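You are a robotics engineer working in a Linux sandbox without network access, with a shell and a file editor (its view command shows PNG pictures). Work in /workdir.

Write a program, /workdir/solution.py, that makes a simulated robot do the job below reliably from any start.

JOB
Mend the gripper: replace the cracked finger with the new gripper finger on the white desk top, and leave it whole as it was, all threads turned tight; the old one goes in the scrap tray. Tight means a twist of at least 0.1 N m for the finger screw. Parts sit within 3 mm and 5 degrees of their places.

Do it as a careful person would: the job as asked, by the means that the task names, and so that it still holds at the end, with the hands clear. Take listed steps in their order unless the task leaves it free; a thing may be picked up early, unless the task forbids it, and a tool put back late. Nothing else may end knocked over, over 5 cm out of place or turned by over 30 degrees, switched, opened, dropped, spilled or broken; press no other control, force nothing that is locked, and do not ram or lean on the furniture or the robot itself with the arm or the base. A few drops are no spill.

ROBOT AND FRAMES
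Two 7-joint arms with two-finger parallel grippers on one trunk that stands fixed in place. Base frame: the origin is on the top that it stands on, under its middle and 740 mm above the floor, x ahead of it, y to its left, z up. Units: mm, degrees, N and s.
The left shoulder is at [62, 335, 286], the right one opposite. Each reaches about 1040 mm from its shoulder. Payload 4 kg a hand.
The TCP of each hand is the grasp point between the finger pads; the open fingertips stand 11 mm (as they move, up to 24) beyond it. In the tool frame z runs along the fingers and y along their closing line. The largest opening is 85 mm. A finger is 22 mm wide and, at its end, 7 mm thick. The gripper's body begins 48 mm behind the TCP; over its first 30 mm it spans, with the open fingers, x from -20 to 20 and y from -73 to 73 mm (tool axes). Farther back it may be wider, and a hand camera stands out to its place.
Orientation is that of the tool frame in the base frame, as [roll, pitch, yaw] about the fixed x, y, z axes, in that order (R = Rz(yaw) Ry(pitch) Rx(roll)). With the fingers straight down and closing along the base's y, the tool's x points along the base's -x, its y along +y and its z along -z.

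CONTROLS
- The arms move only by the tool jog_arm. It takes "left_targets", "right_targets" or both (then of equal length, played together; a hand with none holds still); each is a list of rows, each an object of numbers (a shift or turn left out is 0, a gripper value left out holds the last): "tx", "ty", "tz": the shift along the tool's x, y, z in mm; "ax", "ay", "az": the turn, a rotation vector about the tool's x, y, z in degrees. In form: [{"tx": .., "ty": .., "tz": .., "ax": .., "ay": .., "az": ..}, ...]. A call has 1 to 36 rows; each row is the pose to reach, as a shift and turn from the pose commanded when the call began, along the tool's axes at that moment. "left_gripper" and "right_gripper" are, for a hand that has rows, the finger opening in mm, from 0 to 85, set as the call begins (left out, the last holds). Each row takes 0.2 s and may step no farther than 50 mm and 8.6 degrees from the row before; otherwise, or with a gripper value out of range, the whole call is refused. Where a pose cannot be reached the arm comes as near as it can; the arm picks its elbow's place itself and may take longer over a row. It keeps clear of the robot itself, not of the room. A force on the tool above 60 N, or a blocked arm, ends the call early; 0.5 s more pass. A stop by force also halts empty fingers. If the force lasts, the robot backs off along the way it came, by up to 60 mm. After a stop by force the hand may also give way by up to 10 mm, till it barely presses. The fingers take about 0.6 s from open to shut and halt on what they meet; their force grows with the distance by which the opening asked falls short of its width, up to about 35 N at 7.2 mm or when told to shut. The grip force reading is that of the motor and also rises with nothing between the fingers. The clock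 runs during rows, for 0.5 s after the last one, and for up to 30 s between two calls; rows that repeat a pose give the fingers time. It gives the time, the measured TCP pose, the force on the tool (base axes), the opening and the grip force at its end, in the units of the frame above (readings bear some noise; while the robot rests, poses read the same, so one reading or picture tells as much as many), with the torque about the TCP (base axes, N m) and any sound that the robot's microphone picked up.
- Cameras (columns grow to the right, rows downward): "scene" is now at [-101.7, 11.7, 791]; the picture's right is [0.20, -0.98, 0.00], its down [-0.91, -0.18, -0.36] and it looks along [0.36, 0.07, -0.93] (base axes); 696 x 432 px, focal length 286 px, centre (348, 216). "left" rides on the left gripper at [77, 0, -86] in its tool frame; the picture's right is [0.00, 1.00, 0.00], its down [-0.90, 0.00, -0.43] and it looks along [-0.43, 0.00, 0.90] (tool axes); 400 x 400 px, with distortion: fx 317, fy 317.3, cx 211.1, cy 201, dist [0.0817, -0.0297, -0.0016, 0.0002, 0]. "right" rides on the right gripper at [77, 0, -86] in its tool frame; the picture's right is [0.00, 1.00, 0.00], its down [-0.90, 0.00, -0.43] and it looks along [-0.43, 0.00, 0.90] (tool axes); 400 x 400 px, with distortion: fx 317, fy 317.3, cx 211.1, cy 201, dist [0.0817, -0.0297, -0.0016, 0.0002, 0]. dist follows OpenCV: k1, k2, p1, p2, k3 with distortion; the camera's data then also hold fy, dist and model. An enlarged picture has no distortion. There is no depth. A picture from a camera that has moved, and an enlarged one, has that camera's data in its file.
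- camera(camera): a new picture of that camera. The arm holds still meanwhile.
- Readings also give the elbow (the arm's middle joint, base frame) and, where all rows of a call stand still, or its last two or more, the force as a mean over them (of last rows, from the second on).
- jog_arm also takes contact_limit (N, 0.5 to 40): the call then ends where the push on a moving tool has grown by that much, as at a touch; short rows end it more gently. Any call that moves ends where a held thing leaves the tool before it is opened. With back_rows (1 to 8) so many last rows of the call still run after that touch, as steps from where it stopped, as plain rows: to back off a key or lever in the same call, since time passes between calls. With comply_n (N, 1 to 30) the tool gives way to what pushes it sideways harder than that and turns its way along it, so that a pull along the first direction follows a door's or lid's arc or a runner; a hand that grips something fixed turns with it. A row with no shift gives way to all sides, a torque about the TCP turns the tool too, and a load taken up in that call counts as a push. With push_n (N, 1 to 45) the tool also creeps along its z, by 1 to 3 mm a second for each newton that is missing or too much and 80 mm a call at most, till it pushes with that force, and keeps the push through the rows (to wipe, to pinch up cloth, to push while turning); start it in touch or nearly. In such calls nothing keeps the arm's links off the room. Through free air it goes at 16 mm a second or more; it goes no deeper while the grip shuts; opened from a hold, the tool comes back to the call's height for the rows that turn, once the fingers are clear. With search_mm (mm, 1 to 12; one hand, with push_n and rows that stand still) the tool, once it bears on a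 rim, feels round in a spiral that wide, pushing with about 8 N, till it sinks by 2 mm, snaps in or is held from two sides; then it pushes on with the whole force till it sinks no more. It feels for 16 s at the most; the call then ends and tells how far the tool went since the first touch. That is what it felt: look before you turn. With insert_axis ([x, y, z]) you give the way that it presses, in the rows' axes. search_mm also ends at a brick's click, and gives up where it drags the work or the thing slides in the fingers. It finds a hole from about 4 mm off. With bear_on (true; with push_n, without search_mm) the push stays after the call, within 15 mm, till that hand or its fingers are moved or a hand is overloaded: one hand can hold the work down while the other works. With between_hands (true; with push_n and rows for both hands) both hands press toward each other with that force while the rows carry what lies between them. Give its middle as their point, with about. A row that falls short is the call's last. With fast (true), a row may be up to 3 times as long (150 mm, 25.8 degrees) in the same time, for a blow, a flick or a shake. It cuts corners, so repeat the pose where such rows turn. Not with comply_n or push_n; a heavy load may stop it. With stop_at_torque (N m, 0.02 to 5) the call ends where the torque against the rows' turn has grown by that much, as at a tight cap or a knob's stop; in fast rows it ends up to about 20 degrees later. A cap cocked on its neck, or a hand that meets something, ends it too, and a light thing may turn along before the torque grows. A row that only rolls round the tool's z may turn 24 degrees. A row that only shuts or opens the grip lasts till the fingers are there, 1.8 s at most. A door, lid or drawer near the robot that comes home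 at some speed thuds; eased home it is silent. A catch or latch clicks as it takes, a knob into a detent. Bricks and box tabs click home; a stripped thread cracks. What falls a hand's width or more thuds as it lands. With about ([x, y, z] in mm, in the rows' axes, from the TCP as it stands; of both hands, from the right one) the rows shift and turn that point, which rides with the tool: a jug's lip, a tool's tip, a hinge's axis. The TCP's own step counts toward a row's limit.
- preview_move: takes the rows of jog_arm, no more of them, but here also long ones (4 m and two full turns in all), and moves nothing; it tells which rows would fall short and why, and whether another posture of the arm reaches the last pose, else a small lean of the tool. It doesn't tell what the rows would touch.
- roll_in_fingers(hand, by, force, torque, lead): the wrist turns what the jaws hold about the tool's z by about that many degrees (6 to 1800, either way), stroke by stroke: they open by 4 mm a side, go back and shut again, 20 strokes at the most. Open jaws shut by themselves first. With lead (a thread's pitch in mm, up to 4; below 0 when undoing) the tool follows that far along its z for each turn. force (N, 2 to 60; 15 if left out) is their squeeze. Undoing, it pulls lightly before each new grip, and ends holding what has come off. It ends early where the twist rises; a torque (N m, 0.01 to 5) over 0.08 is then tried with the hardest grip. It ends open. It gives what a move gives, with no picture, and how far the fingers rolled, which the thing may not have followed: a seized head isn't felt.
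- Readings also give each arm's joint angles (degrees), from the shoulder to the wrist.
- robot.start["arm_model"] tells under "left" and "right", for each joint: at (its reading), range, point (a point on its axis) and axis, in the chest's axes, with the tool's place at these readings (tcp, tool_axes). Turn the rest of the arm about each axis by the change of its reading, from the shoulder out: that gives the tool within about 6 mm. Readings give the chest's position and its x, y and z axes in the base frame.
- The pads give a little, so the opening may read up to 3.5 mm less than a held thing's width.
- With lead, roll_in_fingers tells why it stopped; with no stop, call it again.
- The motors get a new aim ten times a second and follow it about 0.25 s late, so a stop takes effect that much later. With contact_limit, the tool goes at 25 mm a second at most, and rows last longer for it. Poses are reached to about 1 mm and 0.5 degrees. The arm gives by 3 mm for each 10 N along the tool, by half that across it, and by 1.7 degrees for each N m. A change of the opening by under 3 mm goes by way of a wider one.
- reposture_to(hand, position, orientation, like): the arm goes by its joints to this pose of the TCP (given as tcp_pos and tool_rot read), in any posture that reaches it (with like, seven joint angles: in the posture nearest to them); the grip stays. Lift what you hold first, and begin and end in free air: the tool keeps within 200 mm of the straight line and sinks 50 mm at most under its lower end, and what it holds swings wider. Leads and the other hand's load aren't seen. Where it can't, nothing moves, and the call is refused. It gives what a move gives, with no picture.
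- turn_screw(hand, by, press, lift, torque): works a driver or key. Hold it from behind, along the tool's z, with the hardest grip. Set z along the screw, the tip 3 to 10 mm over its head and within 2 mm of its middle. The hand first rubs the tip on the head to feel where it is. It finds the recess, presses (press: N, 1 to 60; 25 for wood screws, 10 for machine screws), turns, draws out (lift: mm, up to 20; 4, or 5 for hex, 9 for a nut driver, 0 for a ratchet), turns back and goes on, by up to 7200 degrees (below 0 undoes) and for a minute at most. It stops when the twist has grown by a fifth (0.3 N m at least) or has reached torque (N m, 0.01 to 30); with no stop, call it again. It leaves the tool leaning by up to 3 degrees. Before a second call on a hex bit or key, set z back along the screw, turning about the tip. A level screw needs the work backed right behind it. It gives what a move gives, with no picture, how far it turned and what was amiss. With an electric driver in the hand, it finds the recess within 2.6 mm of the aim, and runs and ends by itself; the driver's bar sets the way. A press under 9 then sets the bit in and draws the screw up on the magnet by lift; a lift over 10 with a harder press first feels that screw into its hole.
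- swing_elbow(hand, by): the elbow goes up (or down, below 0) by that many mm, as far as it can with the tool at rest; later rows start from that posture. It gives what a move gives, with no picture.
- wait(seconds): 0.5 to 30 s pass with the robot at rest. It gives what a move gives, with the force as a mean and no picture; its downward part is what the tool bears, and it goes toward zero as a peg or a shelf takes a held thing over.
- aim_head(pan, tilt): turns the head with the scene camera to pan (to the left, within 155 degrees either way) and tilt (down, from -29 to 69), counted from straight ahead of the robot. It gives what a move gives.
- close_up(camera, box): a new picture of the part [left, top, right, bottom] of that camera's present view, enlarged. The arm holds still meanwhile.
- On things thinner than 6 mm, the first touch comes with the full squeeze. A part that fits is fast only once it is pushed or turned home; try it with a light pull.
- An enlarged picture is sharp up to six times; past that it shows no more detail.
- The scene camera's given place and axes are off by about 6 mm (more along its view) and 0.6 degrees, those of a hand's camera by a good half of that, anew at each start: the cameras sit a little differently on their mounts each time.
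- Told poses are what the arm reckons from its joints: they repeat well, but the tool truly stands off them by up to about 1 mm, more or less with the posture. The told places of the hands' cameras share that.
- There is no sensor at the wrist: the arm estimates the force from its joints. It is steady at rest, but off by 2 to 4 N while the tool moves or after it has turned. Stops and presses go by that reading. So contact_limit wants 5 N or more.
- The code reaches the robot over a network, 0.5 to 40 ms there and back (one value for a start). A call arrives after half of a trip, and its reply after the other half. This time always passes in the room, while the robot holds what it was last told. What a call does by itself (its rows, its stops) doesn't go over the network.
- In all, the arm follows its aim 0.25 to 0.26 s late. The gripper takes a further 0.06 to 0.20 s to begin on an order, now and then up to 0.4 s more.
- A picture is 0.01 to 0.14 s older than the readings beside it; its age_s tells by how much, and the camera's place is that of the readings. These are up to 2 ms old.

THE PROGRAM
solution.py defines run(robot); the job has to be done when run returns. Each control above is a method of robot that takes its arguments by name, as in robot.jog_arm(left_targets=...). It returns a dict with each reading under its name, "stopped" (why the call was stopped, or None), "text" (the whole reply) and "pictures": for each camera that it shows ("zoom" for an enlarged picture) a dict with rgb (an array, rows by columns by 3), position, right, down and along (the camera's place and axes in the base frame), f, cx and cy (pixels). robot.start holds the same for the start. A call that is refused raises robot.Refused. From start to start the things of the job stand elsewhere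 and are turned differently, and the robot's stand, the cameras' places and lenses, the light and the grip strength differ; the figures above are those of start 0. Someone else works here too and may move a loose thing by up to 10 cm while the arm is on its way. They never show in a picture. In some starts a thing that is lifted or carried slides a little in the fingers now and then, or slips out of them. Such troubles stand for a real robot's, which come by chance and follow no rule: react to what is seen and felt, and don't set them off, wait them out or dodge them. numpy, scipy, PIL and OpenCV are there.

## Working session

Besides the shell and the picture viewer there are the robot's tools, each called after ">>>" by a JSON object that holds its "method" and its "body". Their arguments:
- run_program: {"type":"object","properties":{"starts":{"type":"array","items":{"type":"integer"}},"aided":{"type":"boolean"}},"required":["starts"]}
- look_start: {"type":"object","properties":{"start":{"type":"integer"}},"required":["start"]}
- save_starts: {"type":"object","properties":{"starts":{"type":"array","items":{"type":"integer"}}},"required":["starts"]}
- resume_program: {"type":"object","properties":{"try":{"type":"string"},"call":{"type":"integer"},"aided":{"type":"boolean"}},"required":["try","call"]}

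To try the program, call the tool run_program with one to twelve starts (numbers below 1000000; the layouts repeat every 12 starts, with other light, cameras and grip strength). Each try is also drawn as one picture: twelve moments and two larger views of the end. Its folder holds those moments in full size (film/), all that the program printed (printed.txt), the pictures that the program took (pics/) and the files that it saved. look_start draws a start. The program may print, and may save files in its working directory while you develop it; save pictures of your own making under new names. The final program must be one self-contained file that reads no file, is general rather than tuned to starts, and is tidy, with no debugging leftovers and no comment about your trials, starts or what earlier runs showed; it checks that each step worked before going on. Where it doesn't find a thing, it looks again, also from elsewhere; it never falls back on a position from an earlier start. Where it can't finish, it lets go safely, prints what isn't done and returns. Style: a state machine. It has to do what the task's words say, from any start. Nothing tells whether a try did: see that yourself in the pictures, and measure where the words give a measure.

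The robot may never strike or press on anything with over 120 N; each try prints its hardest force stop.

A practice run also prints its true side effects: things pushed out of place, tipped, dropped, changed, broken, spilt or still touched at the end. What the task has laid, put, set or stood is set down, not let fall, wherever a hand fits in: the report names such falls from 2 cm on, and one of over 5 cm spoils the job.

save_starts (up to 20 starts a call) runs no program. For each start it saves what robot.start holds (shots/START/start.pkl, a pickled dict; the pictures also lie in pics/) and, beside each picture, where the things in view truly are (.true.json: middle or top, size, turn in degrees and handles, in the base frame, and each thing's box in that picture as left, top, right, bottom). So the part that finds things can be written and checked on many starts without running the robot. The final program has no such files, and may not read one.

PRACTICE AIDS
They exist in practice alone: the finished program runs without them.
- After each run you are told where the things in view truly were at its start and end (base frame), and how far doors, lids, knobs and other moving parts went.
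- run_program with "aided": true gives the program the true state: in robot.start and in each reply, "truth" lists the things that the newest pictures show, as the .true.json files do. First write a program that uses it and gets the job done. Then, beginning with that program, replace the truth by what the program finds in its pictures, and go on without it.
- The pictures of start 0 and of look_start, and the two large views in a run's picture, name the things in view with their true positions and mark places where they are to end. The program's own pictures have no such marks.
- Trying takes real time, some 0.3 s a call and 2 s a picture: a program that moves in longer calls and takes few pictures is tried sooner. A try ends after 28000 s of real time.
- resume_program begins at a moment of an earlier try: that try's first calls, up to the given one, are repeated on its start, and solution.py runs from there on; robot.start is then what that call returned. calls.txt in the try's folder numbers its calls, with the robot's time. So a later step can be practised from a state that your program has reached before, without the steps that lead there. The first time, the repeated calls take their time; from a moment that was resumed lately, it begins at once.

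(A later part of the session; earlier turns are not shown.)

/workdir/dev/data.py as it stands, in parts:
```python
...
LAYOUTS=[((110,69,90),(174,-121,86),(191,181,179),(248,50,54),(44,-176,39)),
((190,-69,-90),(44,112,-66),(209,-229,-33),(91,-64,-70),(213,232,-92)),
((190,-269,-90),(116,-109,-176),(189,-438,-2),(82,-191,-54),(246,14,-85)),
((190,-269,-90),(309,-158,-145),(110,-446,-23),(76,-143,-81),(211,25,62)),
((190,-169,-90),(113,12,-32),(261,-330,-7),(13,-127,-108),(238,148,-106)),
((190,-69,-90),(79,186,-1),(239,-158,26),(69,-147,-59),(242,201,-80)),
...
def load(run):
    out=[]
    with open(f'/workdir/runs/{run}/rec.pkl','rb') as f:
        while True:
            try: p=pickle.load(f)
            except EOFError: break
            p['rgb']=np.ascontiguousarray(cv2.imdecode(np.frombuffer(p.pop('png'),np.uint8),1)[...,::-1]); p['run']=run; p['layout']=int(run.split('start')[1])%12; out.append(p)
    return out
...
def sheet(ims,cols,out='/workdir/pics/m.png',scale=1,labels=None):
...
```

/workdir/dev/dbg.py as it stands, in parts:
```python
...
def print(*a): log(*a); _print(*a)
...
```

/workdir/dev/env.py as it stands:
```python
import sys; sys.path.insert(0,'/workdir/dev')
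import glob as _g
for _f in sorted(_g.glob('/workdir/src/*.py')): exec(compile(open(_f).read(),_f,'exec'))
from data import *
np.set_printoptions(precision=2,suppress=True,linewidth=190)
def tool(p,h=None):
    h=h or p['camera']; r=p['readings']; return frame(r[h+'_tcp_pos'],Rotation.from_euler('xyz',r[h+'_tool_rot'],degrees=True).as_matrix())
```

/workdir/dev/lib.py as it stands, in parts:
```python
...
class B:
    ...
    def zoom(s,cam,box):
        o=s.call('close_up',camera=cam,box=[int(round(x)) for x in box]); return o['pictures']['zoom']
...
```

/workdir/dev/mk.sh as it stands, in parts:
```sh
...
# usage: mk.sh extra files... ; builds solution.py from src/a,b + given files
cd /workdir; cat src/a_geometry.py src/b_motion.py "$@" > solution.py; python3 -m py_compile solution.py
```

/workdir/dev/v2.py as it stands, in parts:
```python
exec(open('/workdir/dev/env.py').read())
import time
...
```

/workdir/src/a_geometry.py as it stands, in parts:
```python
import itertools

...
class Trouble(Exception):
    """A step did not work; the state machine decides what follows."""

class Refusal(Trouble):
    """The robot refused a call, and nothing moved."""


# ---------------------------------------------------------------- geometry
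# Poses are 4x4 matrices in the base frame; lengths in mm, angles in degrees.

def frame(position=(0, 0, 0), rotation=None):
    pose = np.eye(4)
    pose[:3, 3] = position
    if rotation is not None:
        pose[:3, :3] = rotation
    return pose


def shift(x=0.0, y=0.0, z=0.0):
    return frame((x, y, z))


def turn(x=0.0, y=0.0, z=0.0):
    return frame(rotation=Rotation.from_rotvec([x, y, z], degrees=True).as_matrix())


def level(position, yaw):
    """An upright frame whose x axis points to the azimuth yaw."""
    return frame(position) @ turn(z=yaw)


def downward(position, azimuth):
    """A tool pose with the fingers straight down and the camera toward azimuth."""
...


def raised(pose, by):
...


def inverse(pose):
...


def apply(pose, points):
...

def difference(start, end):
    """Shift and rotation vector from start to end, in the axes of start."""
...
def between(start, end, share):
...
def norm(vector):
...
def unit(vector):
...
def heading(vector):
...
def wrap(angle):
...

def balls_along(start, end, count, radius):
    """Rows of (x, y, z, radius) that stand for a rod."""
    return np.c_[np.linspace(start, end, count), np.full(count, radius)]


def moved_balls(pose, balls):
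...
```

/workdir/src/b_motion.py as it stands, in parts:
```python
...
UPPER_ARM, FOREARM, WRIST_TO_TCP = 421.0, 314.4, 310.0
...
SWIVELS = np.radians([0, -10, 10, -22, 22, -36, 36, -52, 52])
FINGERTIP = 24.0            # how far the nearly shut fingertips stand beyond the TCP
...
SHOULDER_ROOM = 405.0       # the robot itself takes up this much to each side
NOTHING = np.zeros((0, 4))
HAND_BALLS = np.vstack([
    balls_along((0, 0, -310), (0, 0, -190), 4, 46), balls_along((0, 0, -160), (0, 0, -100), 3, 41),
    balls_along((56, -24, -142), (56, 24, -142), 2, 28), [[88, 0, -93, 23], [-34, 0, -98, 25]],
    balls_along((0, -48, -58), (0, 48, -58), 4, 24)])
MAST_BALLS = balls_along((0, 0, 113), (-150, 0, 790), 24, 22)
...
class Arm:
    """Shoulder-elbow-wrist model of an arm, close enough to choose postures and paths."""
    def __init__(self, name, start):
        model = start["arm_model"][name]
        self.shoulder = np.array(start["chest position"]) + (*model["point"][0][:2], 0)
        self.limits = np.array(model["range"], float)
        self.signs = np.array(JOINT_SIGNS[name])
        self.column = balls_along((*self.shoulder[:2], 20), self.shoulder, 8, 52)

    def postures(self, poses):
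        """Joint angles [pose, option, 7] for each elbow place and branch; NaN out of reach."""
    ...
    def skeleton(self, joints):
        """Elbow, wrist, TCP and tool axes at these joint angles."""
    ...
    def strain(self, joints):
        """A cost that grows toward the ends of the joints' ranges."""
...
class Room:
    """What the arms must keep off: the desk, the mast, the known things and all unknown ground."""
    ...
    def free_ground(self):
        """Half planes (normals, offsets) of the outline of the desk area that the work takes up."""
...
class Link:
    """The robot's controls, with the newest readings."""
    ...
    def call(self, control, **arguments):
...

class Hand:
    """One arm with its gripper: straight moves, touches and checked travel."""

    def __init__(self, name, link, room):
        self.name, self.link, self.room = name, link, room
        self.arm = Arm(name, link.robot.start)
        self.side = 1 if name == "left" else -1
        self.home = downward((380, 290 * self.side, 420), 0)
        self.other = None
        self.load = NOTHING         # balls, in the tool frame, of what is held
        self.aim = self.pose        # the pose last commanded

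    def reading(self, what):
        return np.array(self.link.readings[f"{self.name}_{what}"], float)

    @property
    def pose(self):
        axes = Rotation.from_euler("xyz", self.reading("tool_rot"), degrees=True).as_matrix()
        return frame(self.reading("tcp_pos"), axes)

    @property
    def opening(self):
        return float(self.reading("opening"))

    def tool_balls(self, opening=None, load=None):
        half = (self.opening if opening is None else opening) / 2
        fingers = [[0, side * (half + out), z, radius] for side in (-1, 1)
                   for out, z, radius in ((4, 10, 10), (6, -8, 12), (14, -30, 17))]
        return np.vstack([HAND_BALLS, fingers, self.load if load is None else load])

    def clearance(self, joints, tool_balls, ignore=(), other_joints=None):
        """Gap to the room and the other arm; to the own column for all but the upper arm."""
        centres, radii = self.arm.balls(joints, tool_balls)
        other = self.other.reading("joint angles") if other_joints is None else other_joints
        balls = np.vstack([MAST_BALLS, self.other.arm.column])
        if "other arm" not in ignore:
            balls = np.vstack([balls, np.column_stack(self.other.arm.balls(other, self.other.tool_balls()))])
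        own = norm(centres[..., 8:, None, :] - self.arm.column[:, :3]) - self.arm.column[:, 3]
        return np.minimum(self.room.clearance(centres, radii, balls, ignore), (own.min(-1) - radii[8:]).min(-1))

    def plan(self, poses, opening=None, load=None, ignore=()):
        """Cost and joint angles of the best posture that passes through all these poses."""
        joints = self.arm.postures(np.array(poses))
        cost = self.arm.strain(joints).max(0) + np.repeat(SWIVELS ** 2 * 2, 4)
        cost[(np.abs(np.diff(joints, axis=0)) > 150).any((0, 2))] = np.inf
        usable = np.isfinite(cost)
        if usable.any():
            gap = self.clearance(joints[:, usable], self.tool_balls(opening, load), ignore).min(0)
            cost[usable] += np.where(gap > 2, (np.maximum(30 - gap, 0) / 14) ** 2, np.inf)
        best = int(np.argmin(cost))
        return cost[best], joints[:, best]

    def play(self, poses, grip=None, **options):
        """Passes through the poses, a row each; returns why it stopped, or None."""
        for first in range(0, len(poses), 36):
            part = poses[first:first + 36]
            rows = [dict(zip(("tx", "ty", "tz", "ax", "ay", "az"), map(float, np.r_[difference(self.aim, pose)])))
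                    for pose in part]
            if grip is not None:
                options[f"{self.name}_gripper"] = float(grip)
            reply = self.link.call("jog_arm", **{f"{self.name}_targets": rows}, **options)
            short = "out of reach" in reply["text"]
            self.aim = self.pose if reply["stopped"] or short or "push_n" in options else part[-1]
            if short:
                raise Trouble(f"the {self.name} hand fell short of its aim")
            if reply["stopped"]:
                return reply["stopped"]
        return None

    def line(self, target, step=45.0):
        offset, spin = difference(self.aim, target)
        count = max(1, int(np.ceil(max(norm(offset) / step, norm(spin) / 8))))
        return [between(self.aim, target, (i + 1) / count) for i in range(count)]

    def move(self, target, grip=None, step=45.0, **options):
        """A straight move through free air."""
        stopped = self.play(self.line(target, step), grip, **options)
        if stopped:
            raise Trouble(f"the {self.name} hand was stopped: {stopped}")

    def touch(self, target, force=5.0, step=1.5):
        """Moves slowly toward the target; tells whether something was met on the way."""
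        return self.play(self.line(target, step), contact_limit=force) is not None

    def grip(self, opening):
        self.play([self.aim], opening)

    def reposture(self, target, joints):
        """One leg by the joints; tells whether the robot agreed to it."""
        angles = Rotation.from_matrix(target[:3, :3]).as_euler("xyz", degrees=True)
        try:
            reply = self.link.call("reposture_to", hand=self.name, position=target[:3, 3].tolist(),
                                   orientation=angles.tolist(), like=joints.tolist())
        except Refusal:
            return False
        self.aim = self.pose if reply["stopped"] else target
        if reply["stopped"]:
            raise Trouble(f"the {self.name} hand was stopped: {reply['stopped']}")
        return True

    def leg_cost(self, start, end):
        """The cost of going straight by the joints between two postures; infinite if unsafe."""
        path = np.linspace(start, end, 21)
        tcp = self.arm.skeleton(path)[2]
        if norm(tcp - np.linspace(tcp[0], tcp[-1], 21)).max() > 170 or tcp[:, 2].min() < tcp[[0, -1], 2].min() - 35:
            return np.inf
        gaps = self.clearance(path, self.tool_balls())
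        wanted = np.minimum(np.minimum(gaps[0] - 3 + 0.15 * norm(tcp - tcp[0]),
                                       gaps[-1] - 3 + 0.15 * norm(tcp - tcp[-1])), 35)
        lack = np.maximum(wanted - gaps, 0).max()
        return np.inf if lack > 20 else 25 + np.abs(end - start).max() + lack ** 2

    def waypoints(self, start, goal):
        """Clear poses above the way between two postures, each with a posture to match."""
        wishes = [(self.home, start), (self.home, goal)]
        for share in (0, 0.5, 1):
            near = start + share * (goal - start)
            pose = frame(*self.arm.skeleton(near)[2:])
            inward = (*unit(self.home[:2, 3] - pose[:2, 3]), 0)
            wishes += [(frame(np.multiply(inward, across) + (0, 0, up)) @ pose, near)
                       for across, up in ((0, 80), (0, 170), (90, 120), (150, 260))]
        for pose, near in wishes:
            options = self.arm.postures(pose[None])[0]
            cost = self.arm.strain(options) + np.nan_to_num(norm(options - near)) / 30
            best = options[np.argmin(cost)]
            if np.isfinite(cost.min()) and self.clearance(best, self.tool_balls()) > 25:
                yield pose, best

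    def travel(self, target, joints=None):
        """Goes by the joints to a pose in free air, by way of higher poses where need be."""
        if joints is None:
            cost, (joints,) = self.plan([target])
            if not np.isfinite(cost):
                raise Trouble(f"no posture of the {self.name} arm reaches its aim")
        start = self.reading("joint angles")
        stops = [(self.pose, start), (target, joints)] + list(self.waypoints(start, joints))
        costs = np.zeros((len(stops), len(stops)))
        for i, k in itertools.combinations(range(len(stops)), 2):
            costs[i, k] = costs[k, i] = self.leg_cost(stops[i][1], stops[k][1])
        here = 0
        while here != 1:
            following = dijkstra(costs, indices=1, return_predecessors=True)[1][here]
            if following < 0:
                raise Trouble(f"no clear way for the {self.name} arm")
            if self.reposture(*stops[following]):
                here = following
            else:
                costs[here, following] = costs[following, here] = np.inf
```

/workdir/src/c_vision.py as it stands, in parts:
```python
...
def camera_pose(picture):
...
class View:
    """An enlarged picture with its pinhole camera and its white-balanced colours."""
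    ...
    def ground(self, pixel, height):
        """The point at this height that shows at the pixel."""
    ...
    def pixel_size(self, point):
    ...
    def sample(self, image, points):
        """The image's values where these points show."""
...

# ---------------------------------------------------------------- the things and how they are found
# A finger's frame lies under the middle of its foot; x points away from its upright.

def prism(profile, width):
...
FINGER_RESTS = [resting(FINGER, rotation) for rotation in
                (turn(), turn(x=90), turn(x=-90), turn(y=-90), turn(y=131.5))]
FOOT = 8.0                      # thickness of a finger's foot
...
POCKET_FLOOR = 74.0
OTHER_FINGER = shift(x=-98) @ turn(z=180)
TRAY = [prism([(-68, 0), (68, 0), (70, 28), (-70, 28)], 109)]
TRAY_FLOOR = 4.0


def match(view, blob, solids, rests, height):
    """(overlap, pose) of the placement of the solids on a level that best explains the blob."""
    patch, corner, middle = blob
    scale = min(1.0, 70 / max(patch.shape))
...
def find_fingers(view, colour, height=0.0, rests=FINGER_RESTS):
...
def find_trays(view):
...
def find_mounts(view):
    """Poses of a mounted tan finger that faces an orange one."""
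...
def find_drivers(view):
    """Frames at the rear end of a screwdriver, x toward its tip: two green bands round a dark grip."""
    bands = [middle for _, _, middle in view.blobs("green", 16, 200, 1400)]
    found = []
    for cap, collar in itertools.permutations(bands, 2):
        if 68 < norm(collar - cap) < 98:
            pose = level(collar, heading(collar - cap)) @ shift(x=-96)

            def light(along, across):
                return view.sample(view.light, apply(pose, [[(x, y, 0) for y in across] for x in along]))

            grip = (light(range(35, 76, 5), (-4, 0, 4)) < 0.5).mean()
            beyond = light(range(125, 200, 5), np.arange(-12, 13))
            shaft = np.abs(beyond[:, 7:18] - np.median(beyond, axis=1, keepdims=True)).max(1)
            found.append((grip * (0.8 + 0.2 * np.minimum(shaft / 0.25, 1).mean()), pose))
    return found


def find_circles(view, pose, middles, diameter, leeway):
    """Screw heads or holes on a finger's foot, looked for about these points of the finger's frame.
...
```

View /workdir/pics/m.png

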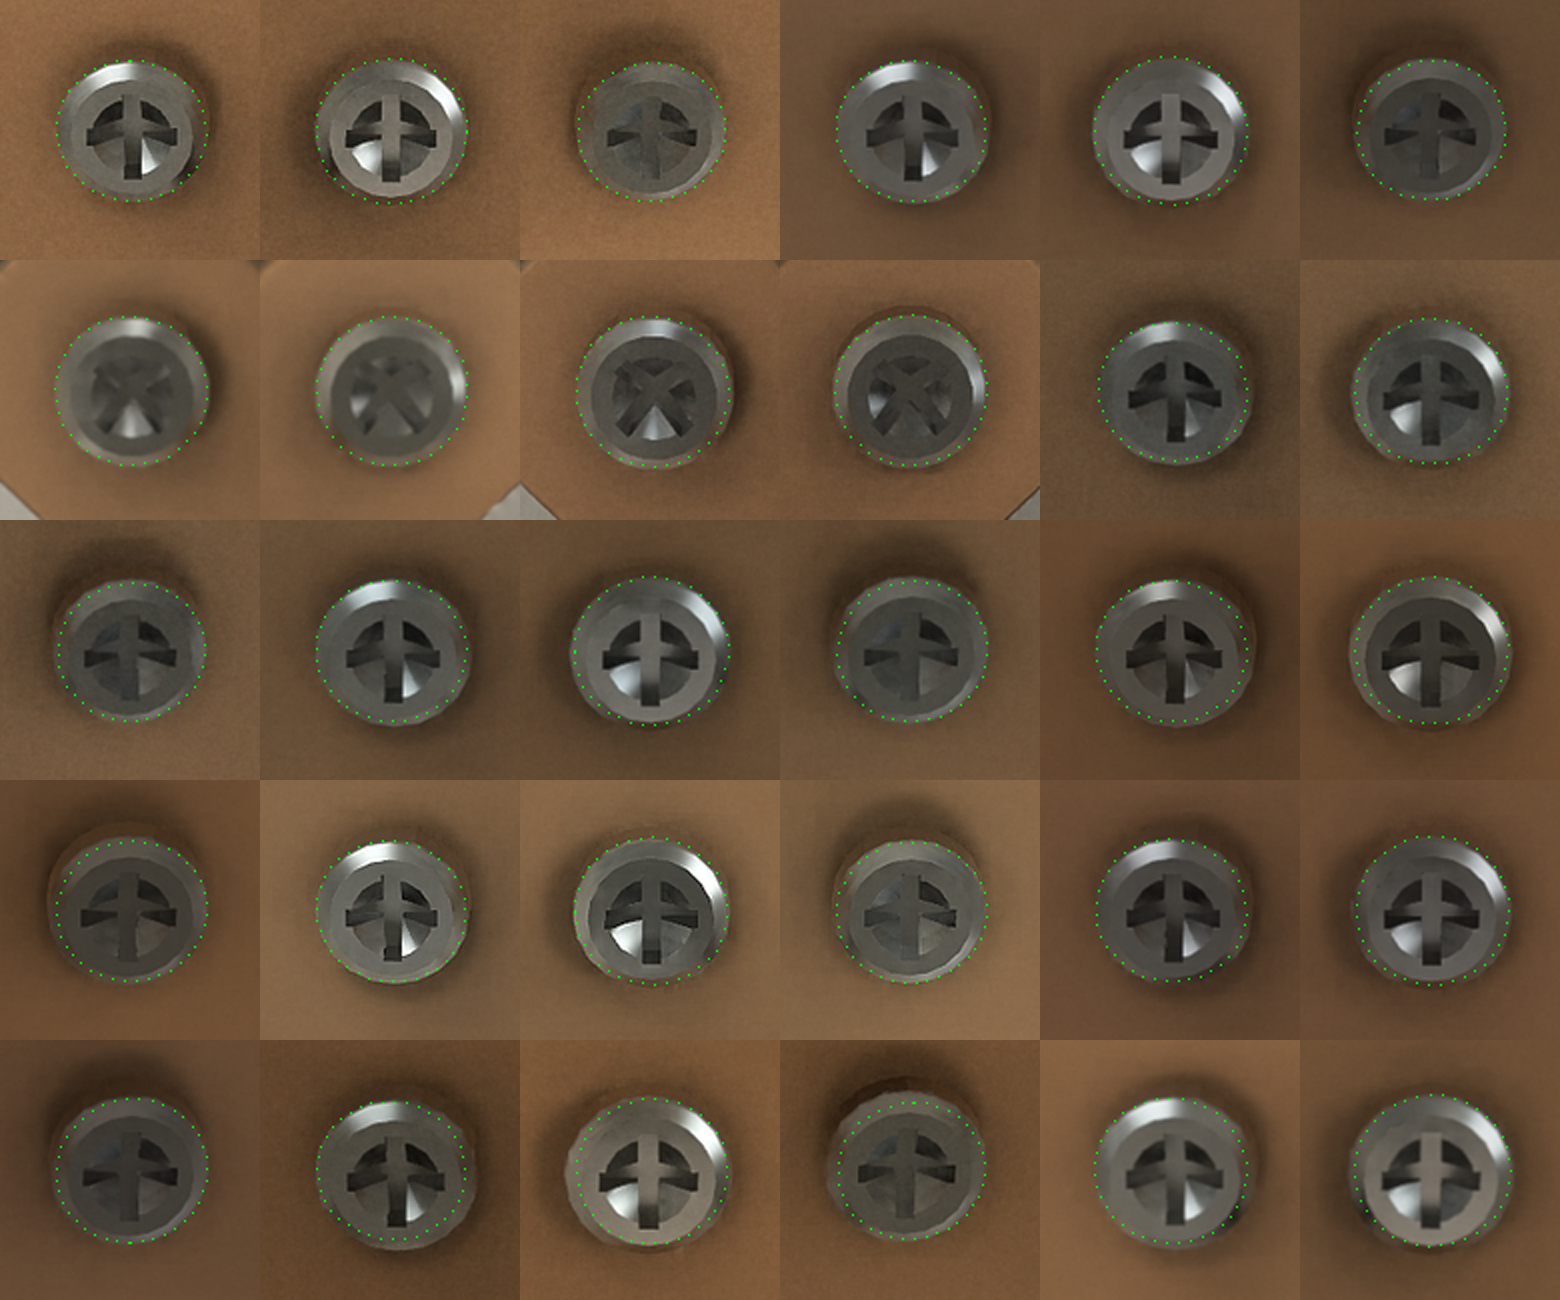

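```bash
cd /workdir
ls runs/029_start11/pics runs/030_start11/pics runs/026_start11/pics runs/026_start2/pics runs/027_start4/pics| grep png | tr '\n' ' '; python3 - <<'E'
exec(open('/workdir/dev/env.py').read())
ims=[]
for f in ['026_start9/pics/033_left','026_start9/pics/034_zoom','026_start9/pics/025_left','026_start9/pics/026_right']+[x[5:-4] for x in sorted(glob.glob('runs/030_start11/pics/*zoom.png'))[:2]]+[x[5:-4] for x in sorted(glob.glob('runs/026_start2/pics/*zoom.png'))[:1]]+[x[5:-4] for x in sorted(glob.glob('runs/026_start11/pics/*zoom.png'))[:1]]:
    ims.append(cv2.imread('runs/'+f+'.png')[...,::-1])
sheet(ims,4)
D=load('035_start25'); p=[p for p in D if p['tag']=='driver'][1]
v=View(p,frame([0.6,1.39,0.41])@turn(.12,.28,.08)); Dr=LAYOUTS[1][2]; P=level((*Dr[:2],0),Dr[2])@shift(-102)
g=np.stack(np.meshgrid(np.arange(-20,230,.2),np.arange(30,-30,-.2)),-1); g=np.dstack([g,15.5-0.03*np.maximum(g[...,0],0)*0])
im=np.dstack([v.sample(p['rgb'][...,c],apply(P,g)) for c in range(3)]).astype(np.uint8).copy()
for s in range(0,220,10): cv2.line(im,((s+20)*5,0),((s+20)*5,12),(255,0,0)); cv2.putText(im,str(s),((s+20)*5-10,25),0,.35,(255,0,0))
cv2.imwrite('pics/m2.png',im[...,::-1])
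E
```

```text
000_left.png 000_right.png 000_scene.png 021_right.png 022_scene.png 029_right.png 030_left.png 031_scene.png 036_right.png 037_zoom.png 000_left.png 000_right.png 000_scene.png 000_left.png 000_right.png 000_scene.png 002_scene.png 004_scene.png 006_scene.png 008_scene.png 010_scene.png 012_scene.png 042_zoom.png 043_right.png 045_zoom.png 046_right.png 049_zoom.png 050_right.png 052_zoom.png 053_right.png 055_zoom.png 056_right.png 058_zoom.png 059_right.png 061_zoom.png 062_right.png 065_zoom.png 066_right.png 068_zoom.png 069_right.png 071_zoom.png 072_right.png 074_zoom.png 075_right.png 077_zoom.png 078_right.png 043_zoom.png 044_right.png 047_zoom.png 048_right.png 050_zoom.png 051_right.png 053_zoom.png 054_right.png 056_zoom.png 057_right.png 059_zoom.png 060_right.png 062_zoom.png 063_right.png 066_zoom.png 067_right.png 069_zoom.png 070_right.png 072_zoom.png 073_right.png 075_zoom.png 076_right.png 078_zoom.png 079_right.png 
```

View /workdir/pics/m.png

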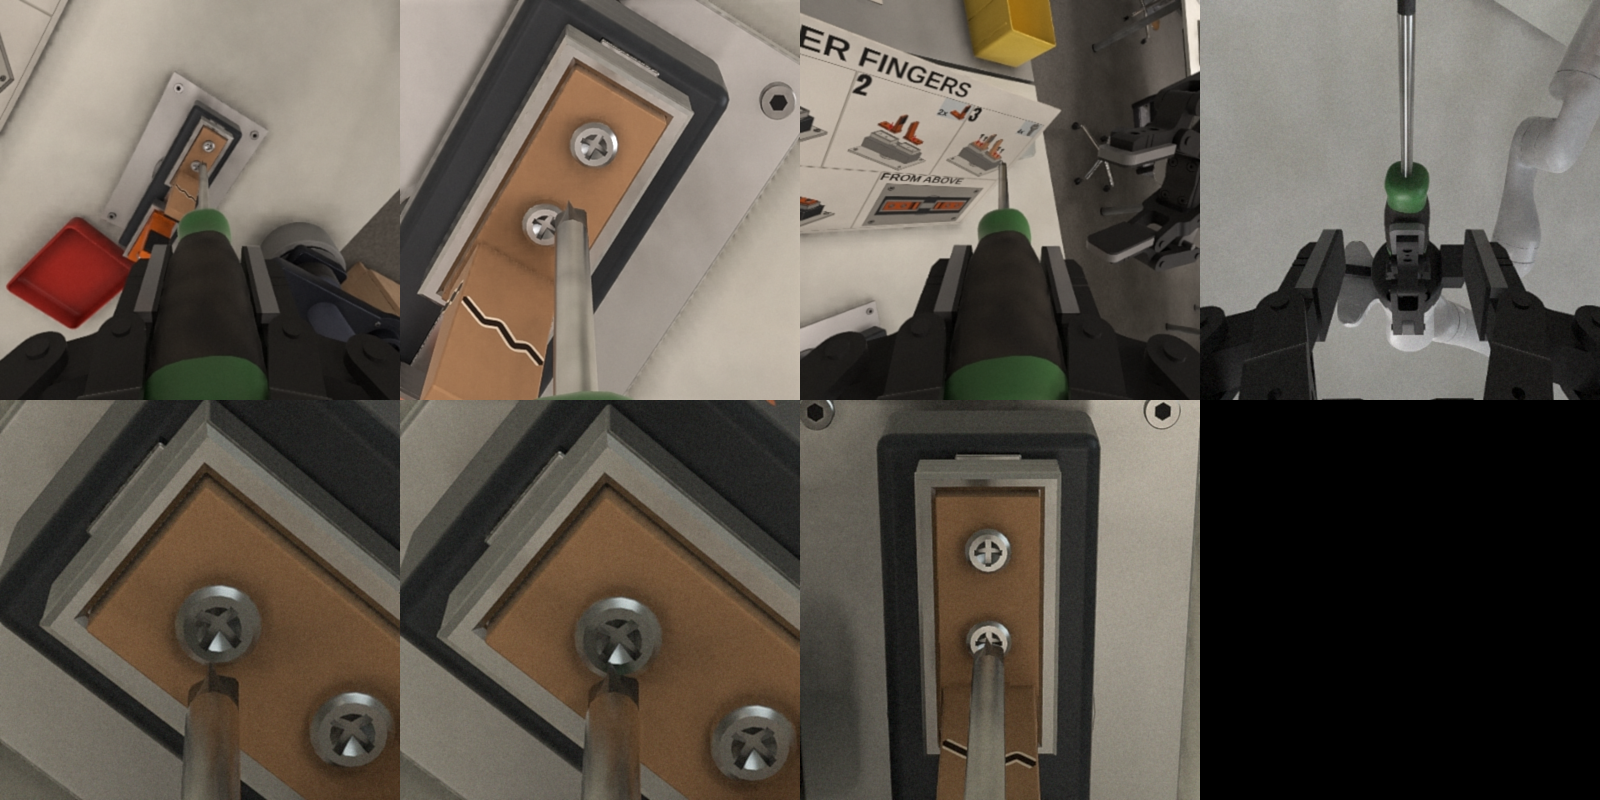

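View /workdir/pics/m2.png

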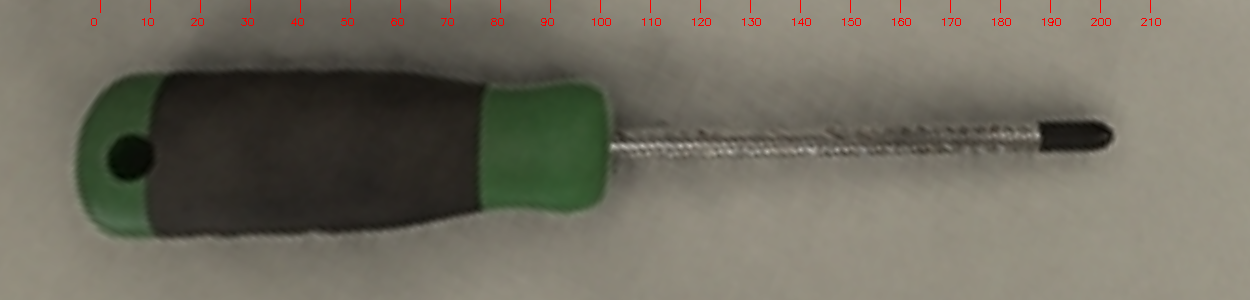

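```bash
cd /workdir; python3 - <<'E'
p='src/a_geometry.py'; s=open(p).read()
s=s.replace('''class Refusal(Trouble):
    """The robot refused a call, and nothing moved."""
''','''class Refusal(Trouble):
    """The robot refused a call, and nothing moved."""


class Slip(Trouble):
    """The held thing has left the fingers."""
''')
s=s.replace('''def balls_along(''','''def distance(first, second):
    """How far two poses stand apart, a degree counting as a millimetre."""
    offset, spin = difference(first, second)
    return norm(offset) + norm(spin)


def balls_along(''')
open(p,'w').write(s)

p='src/b_motion.py'; s=open(p).read()
a=s.index('class Hand:')
s=s[:a]+'''class Hand:
    """One arm with its gripper: straight moves, touches and checked travel."""

    def __init__(self, name, link, room):
        self.name, self.link, self.room = name, link, room
        self.arm = Arm(name, link.robot.start)
        side = np.sign(self.arm.shoulder[1])
        self.parkings = [level((*self.arm.shoulder[:2], 430), side * outward) @ downward((reach, 0, 0), 0)
                         for outward, reach in ((-7, 320), (0, 240), (30, 260), (60, 250), (90, 240))]
        self.home = self.parkings[0]
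        self.other = None
        self.held, self.load = None, NOTHING        # the held thing's name, and its balls in the tool frame
        self.aim = self.pose                        # the pose last commanded

    def reading(self, what):
        return np.array(self.link.readings[f"{self.name}_{what}"], float)

    @property
    def pose(self):
        axes = Rotation.from_euler("xyz", self.reading("tool_rot"), degrees=True).as_matrix()
        return frame(self.reading("tcp_pos"), axes)

    @property
    def opening(self):
        return float(self.reading("opening"))

    @property
    def joints(self):
        return self.reading("joint angles")

    # planning

    def tool_balls(self, opening=None, load=None):
        half = (self.opening if opening is None else opening) / 2
        fingers = [[0, side * (half + out), z, radius] for side in (-1, 1)
                   for out, z, radius in ((4, 10, 10), (6, -8, 12), (14, -30, 17))]
        return np.vstack([HAND_BALLS, fingers, self.load if load is None else load])

    def body(self, joints=None, opening=None, load=None):
        """The balls of the arm and its tool in one or more postures."""
        centres, radii = self.arm.balls(self.joints if joints is None else joints, self.tool_balls(opening, load))
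        return np.c_[centres.reshape(-1, 3), np.resize(radii, centres.size // 3)]

    def clearance(self, joints, tool_balls, others, ignore=()):
        """Gap to the room and to the other arm's balls; to the own column for all but the upper arm."""
        centres, radii = self.arm.balls(joints, tool_balls)
        balls = np.vstack([MAST_BALLS, self.other.arm.column, others])
        own = norm(centres[..., 8:, None, :] - self.arm.column[:, :3]) - self.arm.column[:, 3]
        return np.minimum(self.room.clearance(centres, radii, balls, ignore), (own.min(-1) - radii[8:]).min(-1))

    def plan(self, poses, opening=None, load=None, ignore=(), others=None):
        """Cost and joint angles of the best posture for all these poses, with the other arm parked."""
        joints = self.arm.postures(np.array(poses))
        cost = self.arm.strain(joints).max(0) + np.repeat(SWIVELS ** 2 * 2, 4)
        cost[(np.abs(np.diff(joints, axis=0)) > 150).any((0, 2))] = np.inf
        usable = np.isfinite(cost)
        if usable.any():
            others = self.other.arm.upright if others is None else others
            gap = self.clearance(joints[:, usable], self.tool_balls(opening, load), others, ignore).min(0)
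            cost[usable] += np.where(gap > 2, (np.maximum(30 - gap, 0) / 14) ** 2, np.inf)
        best = int(np.argmin(cost))
        return cost[best], joints[:, best]

    # straight moves

    def check(self, stopped):
        if self.held and self.opening < 3 or "left the tool" in (stopped or ""):
            thing, self.held, self.load = self.held, None, NOTHING
            raise Slip(f"the {thing} slipped out of the {self.name} hand")

    def play(self, poses, grip=None, **options):
        """Passes through the poses, a row each; returns why it stopped, or None."""
        for first in range(0, len(poses), 36):
            part = poses[first:first + 36]
            rows = [dict(zip(("tx", "ty", "tz", "ax", "ay", "az"), map(float, np.r_[difference(self.aim, pose)])))
                    for pose in part]
            if grip is not None:
                options[f"{self.name}_gripper"] = float(grip)
            reply = self.link.call("jog_arm", **{f"{self.name}_targets": rows}, **options)
            short = "out of reach" in reply["text"]
            self.aim = self.pose if reply["stopped"] or short else part[-1]
            self.check(reply["stopped"])
            if short:
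                raise Trouble(f"the {self.name} hand fell short of its aim")
            if reply["stopped"]:
                return reply["stopped"]
        return None

    def line(self, target, step=45.0):
        offset, spin = difference(self.aim, target)
        count = max(1, int(np.ceil(max(norm(offset) / step, norm(spin) / 8.3))))
        return [between(self.aim, target, (i + 1) / count) for i in range(count)]

    def move(self, target, grip=None, step=45.0, **options):
        """A straight move through free air."""
        stopped = self.play(self.line(target, step), grip, **options)
        if stopped:
            raise Trouble(f"the {self.name} hand was stopped: {stopped}")

    def touch(self, target, force, step=3.0):
        """Moves slowly toward the target; tells whether something was met on the way."""
        return self.play(self.line(target, step), contact_limit=force) is not None

    def press(self, target, limit=14.0):
        """Leans toward a target just inside a surface; returns by how much the hand stays short of it."""
        way = unit(target[:3, 3] - self.aim[:3, 3])
        self.touch(target, limit)
        return float((target[:3, 3] - self.pose[:3, 3]) @ way)

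    def take(self, thing, widths, load):
        """Shuts the fingers on a thing whose width lies in the given range."""
        self.play([self.aim], 0)
        if not widths[0] < self.opening < widths[1]:
            found = self.opening
            self.release(min(widths[1] + 14, 85))
            raise Trouble(f"the {self.name} hand shut to {found:.0f} mm and has not got the {thing}")
        self.held, self.load = thing, load

    def release(self, opening):
        self.held, self.load = None, NOTHING
        self.play([self.aim], opening)

    # travel by the joints

    def reposture(self, target, joints):
        """One leg by the joints; tells whether the robot agreed to it."""
        angles = Rotation.from_matrix(target[:3, :3]).as_euler("xyz", degrees=True)
        try:
            reply = self.link.call("reposture_to", hand=self.name, position=target[:3, 3].tolist(),
                                   orientation=angles.tolist(), like=joints.tolist())
        except Refusal:
            return False
        self.aim = self.pose if reply["stopped"] else target
        self.check(reply["stopped"])
        if reply["stopped"]:
            raise Trouble(f"the {self.name} hand was stopped: {reply['stopped']}")
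        return True

    def leg_cost(self, start, end, others):
        """The cost of going straight by the joints between two postures; infinite if unsafe."""
        path = np.linspace(start, end, 21)
        tcp = self.arm.skeleton(path)[2]
        if norm(tcp - np.linspace(tcp[0], tcp[-1], 21)).max() > 170 or tcp[:, 2].min() < tcp[[0, -1], 2].min() - 35:
            return np.inf
        gaps = self.clearance(path, self.tool_balls(), others)
        wanted = np.minimum(np.minimum(gaps[0] - 3 + 0.15 * norm(tcp - tcp[0]),
                                       gaps[-1] - 3 + 0.15 * norm(tcp - tcp[-1])), 35)
        lack = np.maximum(wanted - gaps, 0).max()
        return np.inf if lack > 20 else 25 + np.abs(end - start).max() + lack ** 2

    def waypoints(self, start, goal, others):
        """Clear poses above the way between two postures, each with a posture to match."""
        wishes = [(self.home, start), (self.home, goal)]
        for share in (0, 0.5, 1):
            near = start + share * (goal - start)
            pose = frame(*self.arm.skeleton(near)[2:])
            inward = (*unit(self.home[:2, 3] - pose[:2, 3]), 0)
            wishes += [(frame(np.multiply(inward, across) + (0, 0, up)) @ pose, near)
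                       for across, up in ((0, 80), (0, 170), (90, 120), (150, 260))]
        for pose, near in wishes:
            options = self.arm.postures(pose[None])[0]
            cost = self.arm.strain(options) + np.nan_to_num(norm(options - near)) / 30
            best = options[np.argmin(cost)]
            if np.isfinite(cost.min()) and self.clearance(best, self.tool_balls(), others) > 25:
                yield pose, best

    def travel(self, target, joints):
        """Goes by the joints to a pose in free air, by way of higher poses where need be."""
        others = self.other.body()
        stops = [(self.pose, self.joints), (target, joints)] + list(self.waypoints(self.joints, joints, others))
        costs = np.zeros((len(stops), len(stops)))
        for i, k in itertools.combinations(range(len(stops)), 2):
            costs[i, k] = costs[k, i] = self.leg_cost(stops[i][1], stops[k][1], others)
        here = 0
        while here != 1:
            following = dijkstra(costs, indices=1, return_predecessors=True)[1][here]
            if following < 0:
                raise Trouble(f"no clear way for the {self.name} arm")
            if self.reposture(*stops[following]):
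                here = following
            else:
                costs[here, following] = costs[following, here] = np.inf

    def gap_to(self, balls, joints=None):
        own = self.body(joints)
        return (norm(own[:, None, :3] - balls[:, :3]) - own[:, None, 3] - balls[:, 3]).min()

    def park(self, away_from):
        """Goes to the parking place that keeps best out of the way of these balls."""
        def cost(option):
            _, (effort, (joints,)) = option
            if not np.isfinite(effort):
                return np.inf
            return effort + (max(150 - self.gap_to(away_from, joints), 0) / 35) ** 2 + norm(joints - self.joints) / 200

        poses = [raised(pose, 90 if self.held else 0) for pose in self.parkings]
        best = min(((pose, self.plan([pose], others=NOTHING)) for pose in poses), key=cost)
        if not np.isfinite(cost(best)):
            raise Trouble(f"no place to park the {self.name} arm")
        pose, (_, (joints,)) = best
        if distance(self.pose, pose) > 10:
            self.travel(pose, joints)

    def go(self, target, postures):
        """Travels to the first of the planned postures, once the other arm is out of the way of them all."""
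        self.other.park(self.body(np.vstack([postures, np.linspace(self.joints, postures[0], 4)[1:]])))
        self.travel(target, postures[0])
'''
s=s.replace('''        self.column = balls_along((*self.shoulder[:2], 20), self.shoulder, 8, 52)
''','''        self.column = balls_along((*self.shoulder[:2], 20), self.shoulder, 8, 52)
        self.upright = balls_along(self.shoulder, self.shoulder + (0, 0, UPPER_ARM), 10, 52)    # when parked
''')
open(p,'w').write(s)

p='src/c_vision.py'; s=open(p).read()
s=s.replace("@ shift(x=-96)","@ shift(x=-NECK)").replace("TRAY_FLOOR = 4.0\n","""TRAY_FLOOR = 4.0
HOLE_WIDTH, HEAD_WIDTH = 7.4, 10.5
HEAD_RIM = 3.0                  # height of the visible rim of a screw's head over its underside
SHANK = 13.0                    # length of a screw under its head
DRIVER_LENGTH, NECK = 204.0, 90.0       # from the screwdriver's rear end to its tip and to its green neck
""")
s=s.replace("pose = level(collar, heading(collar - cap)) @ shift(x=-NECK)","pose = level((*collar[:2], 13), heading(collar - cap)) @ turn(y=3) @ shift(x=-NECK)")
s=s.replace("light(range(35, 76, 5)","light(range(30, 71, 5)")
s=s.replace('''

# ---------------------------------------------------------------- the things and how''','''

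class Eye:
    """A camera, with the correction of its told place once that is known."""

    def __init__(self, name, link, carrier=np.eye(4)):
        picture = link.robot.start["pictures"][name]
        self.name, self.link = name, link
        self.size = np.array(picture["rgb"].shape[1::-1])
        self.focal, self.centre = picture["f"], np.array([picture["cx"], picture["cy"]])
        self.mount = inverse(carrier) @ camera_pose(picture)
        self.correction = np.eye(4)

    def picture(self, low, high):
        box = [int(round(value)) for value in (*low, *high)]
        return self.link.call("close_up", camera=self.name, box=box)["pictures"]["zoom"]

    def wide(self):
        return View(self.picture((0, 0), self.size), self.correction)

    def close(self, carrier, point, half):
        """A view of what lies within so many mm of the point."""
        local = apply(inverse(carrier @ self.mount @ self.correction), point)
        radius = np.clip(self.focal * half / max(local[2], 1), self.size.min() / 12, self.size.min() / 2)
        middle = np.clip(self.centre + self.focal * local[:2] / max(local[2], 1), radius, self.size - radius)
        return View(self.picture(middle - radius, middle + radius), self.correction)

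    def panorama(self, corners):
        """One sharp view, pieced together from four, of the ground that these corners span."""
        pixels = np.clip(self.wide().pixels(corners), 0, self.size)
        tile = self.size * min((np.ptp(pixels, axis=0) / self.size).max(), 1) / 2
        middle = np.clip((pixels.min(0) + pixels.max(0)) / 2, tile, self.size - tile)
        tiles = [self.picture(np.maximum(low - 2, 0), np.minimum(low + tile + 2, self.size))
                 for low in middle - tile * np.array([(0, 0), (0, 1), (1, 0), (1, 1)])]
        centre = np.max([(tile["cx"], tile["cy"]) for tile in tiles], 0)
        canvas = np.zeros((*self.size[::-1] * 2, 3), np.uint8)
        for tile in tiles:
            scale = tiles[0]["f"] / tile["f"]
            placing = np.c_[np.eye(2) * scale, centre - scale * np.array([tile["cx"], tile["cy"]])]
            cv2.warpAffine(tile["rgb"], placing, canvas.shape[1::-1], canvas, cv2.INTER_NEAREST, cv2.BORDER_TRANSPARENT)
        return View(dict(tiles[0], rgb=canvas, cx=centre[0], cy=centre[1]), self.correction)


# ---------------------------------------------------------------- the things and how''')
s+='''

def find_bit(view, expected):
    """The pixel of the held screwdriver's black tip, where it stands alone against bright ground."""
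    size = view.pixel_size(expected)
    dark = cv2.morphologyEx((view.light < 0.55).astype(np.uint8), cv2.MORPH_OPEN, np.ones((3, 3)))
    labels, count = ndimage.label(dark)
    found = []
    for index in range(1, count + 1):
        patch = labels == index
        if 8 < patch.sum() * size ** 2 < 36:
            away = ndimage.distance_transform_edt(~patch) * size
            rows, columns = np.nonzero(patch)
            plain = (view.light[(away > 1) & (away < 5)] > 0.7).mean()
            if plain > 0.85 and 4.5 < np.ptp(columns) * size < 7.5:
                found.append(np.array([columns.mean(), rows.mean()]))
    return min(found, key=lambda pixel: norm(pixel - view.pixels(expected)), default=None)


def adjust(sightings, guess):
    """The camera's correction and the seat's pose that explain several views of the seat's two screws."""
    def unpack(values):
        return frame(values[:3]) @ turn(*values[3:6]), level((*values[6:8], POCKET_FLOOR), values[8])

    def residuals(values):
        correction, seat = unpack(values)
        heads = apply(seat, HOLES + (0, 0, HEAD_RIM))
        errors = []
        for view, pixels in sightings:
            view.pose = view.told @ correction
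            errors.append((view.pixels(heads) - pixels).ravel() * view.pixel_size(heads[0]))
        return np.r_[np.concatenate(errors) / 0.12, values[:6] / (2, 2, 5, 0.35, 0.35, 0.35)]

    fit = least_squares(residuals, np.r_[np.zeros(6), guess[:2, 3], heading(guess[:3, 0])])
    residuals(fit.x)
    return (*unpack(fit.x), 0.12 * np.abs(fit.fun[:-6]).max())
'''
open(p,'w').write(s)
E
cat > src/d_bench.py <<'E'

# ---------------------------------------------------------------- the bench: where things are

SURE = 0.85                 # the least score at which a thing counts as found
DESK_CORNERS = [(x, y, 0) for x in (-90, 700) for y in (-520, 520)]
SIDE_ROOM = 620.0           # a work place leaves about this much room to each side of the work
SIZES = {"tray": ((0, 0, 14), (70, 55, 14)), "screwdriver": ((102, 0, 0), (102, 16, 16)),
         "new finger": ((0, 0, 35), (32, 12, 35)), "old finger": ((0, 0, 35), (32, 12, 35))}
GRIPPER_BOXES = [((-49, 0, -33), (100, 28, 41)), ((-49, 0, -69), (115, 58, 5)),
                 ((-24, 0, 36), (9, 13, 34)), ((-74, 0, 36), (9, 13, 34))]
Option = namedtuple("Option", "cost hand poses joints detail")


def cheapest(options, purpose):
    best = min(options, key=lambda option: option.cost, default=None)
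    if best is None or not np.isfinite(best.cost):
        raise Trouble(f"no arm can reach to {purpose}")
    return best


def option(hand, poses, penalty=0.0, detail=None, **circumstances):
    cost, joints = hand.plan(poses, **circumstances)
    return Option(cost + penalty, hand, poses, joints, detail)


class Bench:
    """The two hands, the cameras and what is known of the things on the desk."""

    def __init__(self, robot):
        self.link, self.room = Link(robot), Room()
        self.hands = left, right = [Hand(name, self.link, self.room) for name in ("left", "right")]
        left.other, right.other = right, left
        self.head = Eye("scene", self.link)
        self.eyes = {hand: Eye(hand.name, self.link, hand.pose) for hand in self.hands}
        self.places = {}            # thing -> its pose when last seen
        self.seats = {}             # calibrated hand -> the cracked finger's seat as that hand reckons it

    def note(self, thing, pose):
        self.places[thing] = pose
        boxes = GRIPPER_BOXES if thing == "seat" else [SIZES[thing]]
        self.room.things[thing] = [(pose @ frame(middle), half) for middle, half in boxes]
        if thing == "seat":
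            middle = apply(pose, GRIPPER_BOXES[0][0])[1]
            self.room.sides = np.array([min(middle - SIDE_ROOM, -SHOULDER_ROOM), max(middle + SIDE_ROOM, SHOULDER_ROOM)])

    def lifted(self, thing):
        """Keeps only the ground that the thing stood on."""
        self.room.things[thing] = [(level((*pose[:2, 3], 0), heading(pose[:3, 0])), (*half[:2], 0))
                                   for pose, half in self.room.things[thing]]

    def view(self, hand, point, half):
        return self.eyes[hand].close(hand.pose, point, half)

    def candidates(self, thing, view):
        """(score, pose) of what looks like the thing, best first."""
        if thing == "seat":
            found = find_mounts(view)
        elif thing == "tray":
            found = find_trays(view)
        elif thing == "screwdriver":
            found = find_drivers(view)
        elif thing == "old finger":
            found = find_fingers(view, "tan", TRAY_FLOOR)
        else:
            intact = apply(self.places["seat"] @ OTHER_FINGER, (-10, 0, 18))
            found = [(score, pose) for score, pose in find_fingers(view, "orange")
                     if norm(view.ground(view.pixels(apply(pose, (-10, 0, 18))), intact[2]) - intact) > 32]
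        return sorted(found, key=lambda candidate: -candidate[0])

    def spot(self, thing, view):
        """Notes the thing's pose if the view shows it clearly."""
        found = self.candidates(thing, view)
        if found and found[0][0] > SURE:
            self.note(thing, found[0][1])
            return True
        return False

    def overlook(self, point):
        """Brings a hand's camera high over the point; returns its view, or None where no arm gets there."""
        options = [option(hand, [pose], (6 if hand.held else 0) + distance(hand.pose, pose) / 300 + aside / 200)
                   for hand in self.hands for azimuth in range(0, 360, 45) for aside in (0, 120, 240)
                   for pose in [level((*point[:2], 480 if hand.held else 360), azimuth) @ downward((aside, 0, 0), 0)]]
        try:
            best = cheapest(options, "look")
            best.hand.go(best.poses[0], best.joints)
        except Slip:
            raise
        except Trouble:
            return None
        return self.eyes[best.hand].wide()

    def search(self, thing, panorama=None):
        """Looks for the thing with the head's camera, then with the hands' from ever farther afield."""
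        if panorama is None:
            for hand in self.hands:
                hand.park(hand.other.body())
            panorama = self.head.panorama(DESK_CORNERS)
        if self.spot(thing, panorama):
            return
        if any(self.spot(thing, self.eyes[hand].wide()) for hand in self.hands):
            return
        middle = self.places.get(thing, self.places.get("seat", shift(250)))[:2, 3]
        grid = sorted(itertools.product((100, 320, 540), (-440, -220, 0, 220, 440)), key=lambda at: norm(at - middle))
        doubtful = [pose[:2, 3] for score, pose in self.candidates(thing, panorama)[:2] if score > 0.5]
        for point in sorted(doubtful + [middle], key=lambda at: norm(at - middle)) + grid:
            view = self.overlook(point)
            if view and self.spot(thing, view):
                return
        raise Trouble(f"the {thing} is nowhere to be seen")

    def approach(self, thing, options_for, opening=None):
        """Brings a hand over the thing, looking again until it lies where the plan has it.

        options_for gives the ways to deal with the thing at a pose; each begins with a pose to look from."""
        for _ in range(6):
            planned = self.places[thing]
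            best = cheapest(options_for(planned), f"the {thing}")
            if best.hand.held:
                return best
            best.hand.go(best.poses[0], best.joints)
            if opening is not None:
                best.hand.release(opening)
            if not self.spot(thing, self.eyes[best.hand].wide()):
                self.search(thing)
            elif distance(planned, self.places[thing]) < 30 or thing == "tray" and norm((planned - self.places[thing])[:3, 3]) < 25:
                return best
        raise Trouble(f"the {thing} does not stay where it was seen")

    def calibrate(self, hand):
        """Finds the errors of the hand's camera by looking at the cracked finger's screws from all round."""
        seat = self.places["seat"]
        heads = HOLES + (0, 0, HEAD_RIM)
        stops = []
        for azimuth, heights in ((-100, (100, 130)), (-50, (176, 140)), (0, (100, 130)), (50, (176, 140)), (100, (100, 130))):
            options = [option(hand, [seat @ downward((9, 0, height), azimuth + aside)], rank + abs(aside) / 15, opening=85)
                       for rank, height in enumerate(heights) for aside in (0, -15, 15)]
            best = min(options, key=lambda each: each.cost)
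            if best.cost < 5:
                stops.append(best)
        if len(stops) < 4:
            return
        if norm(stops[0].joints - hand.joints) > norm(stops[-1].joints - hand.joints):
            stops.reverse()
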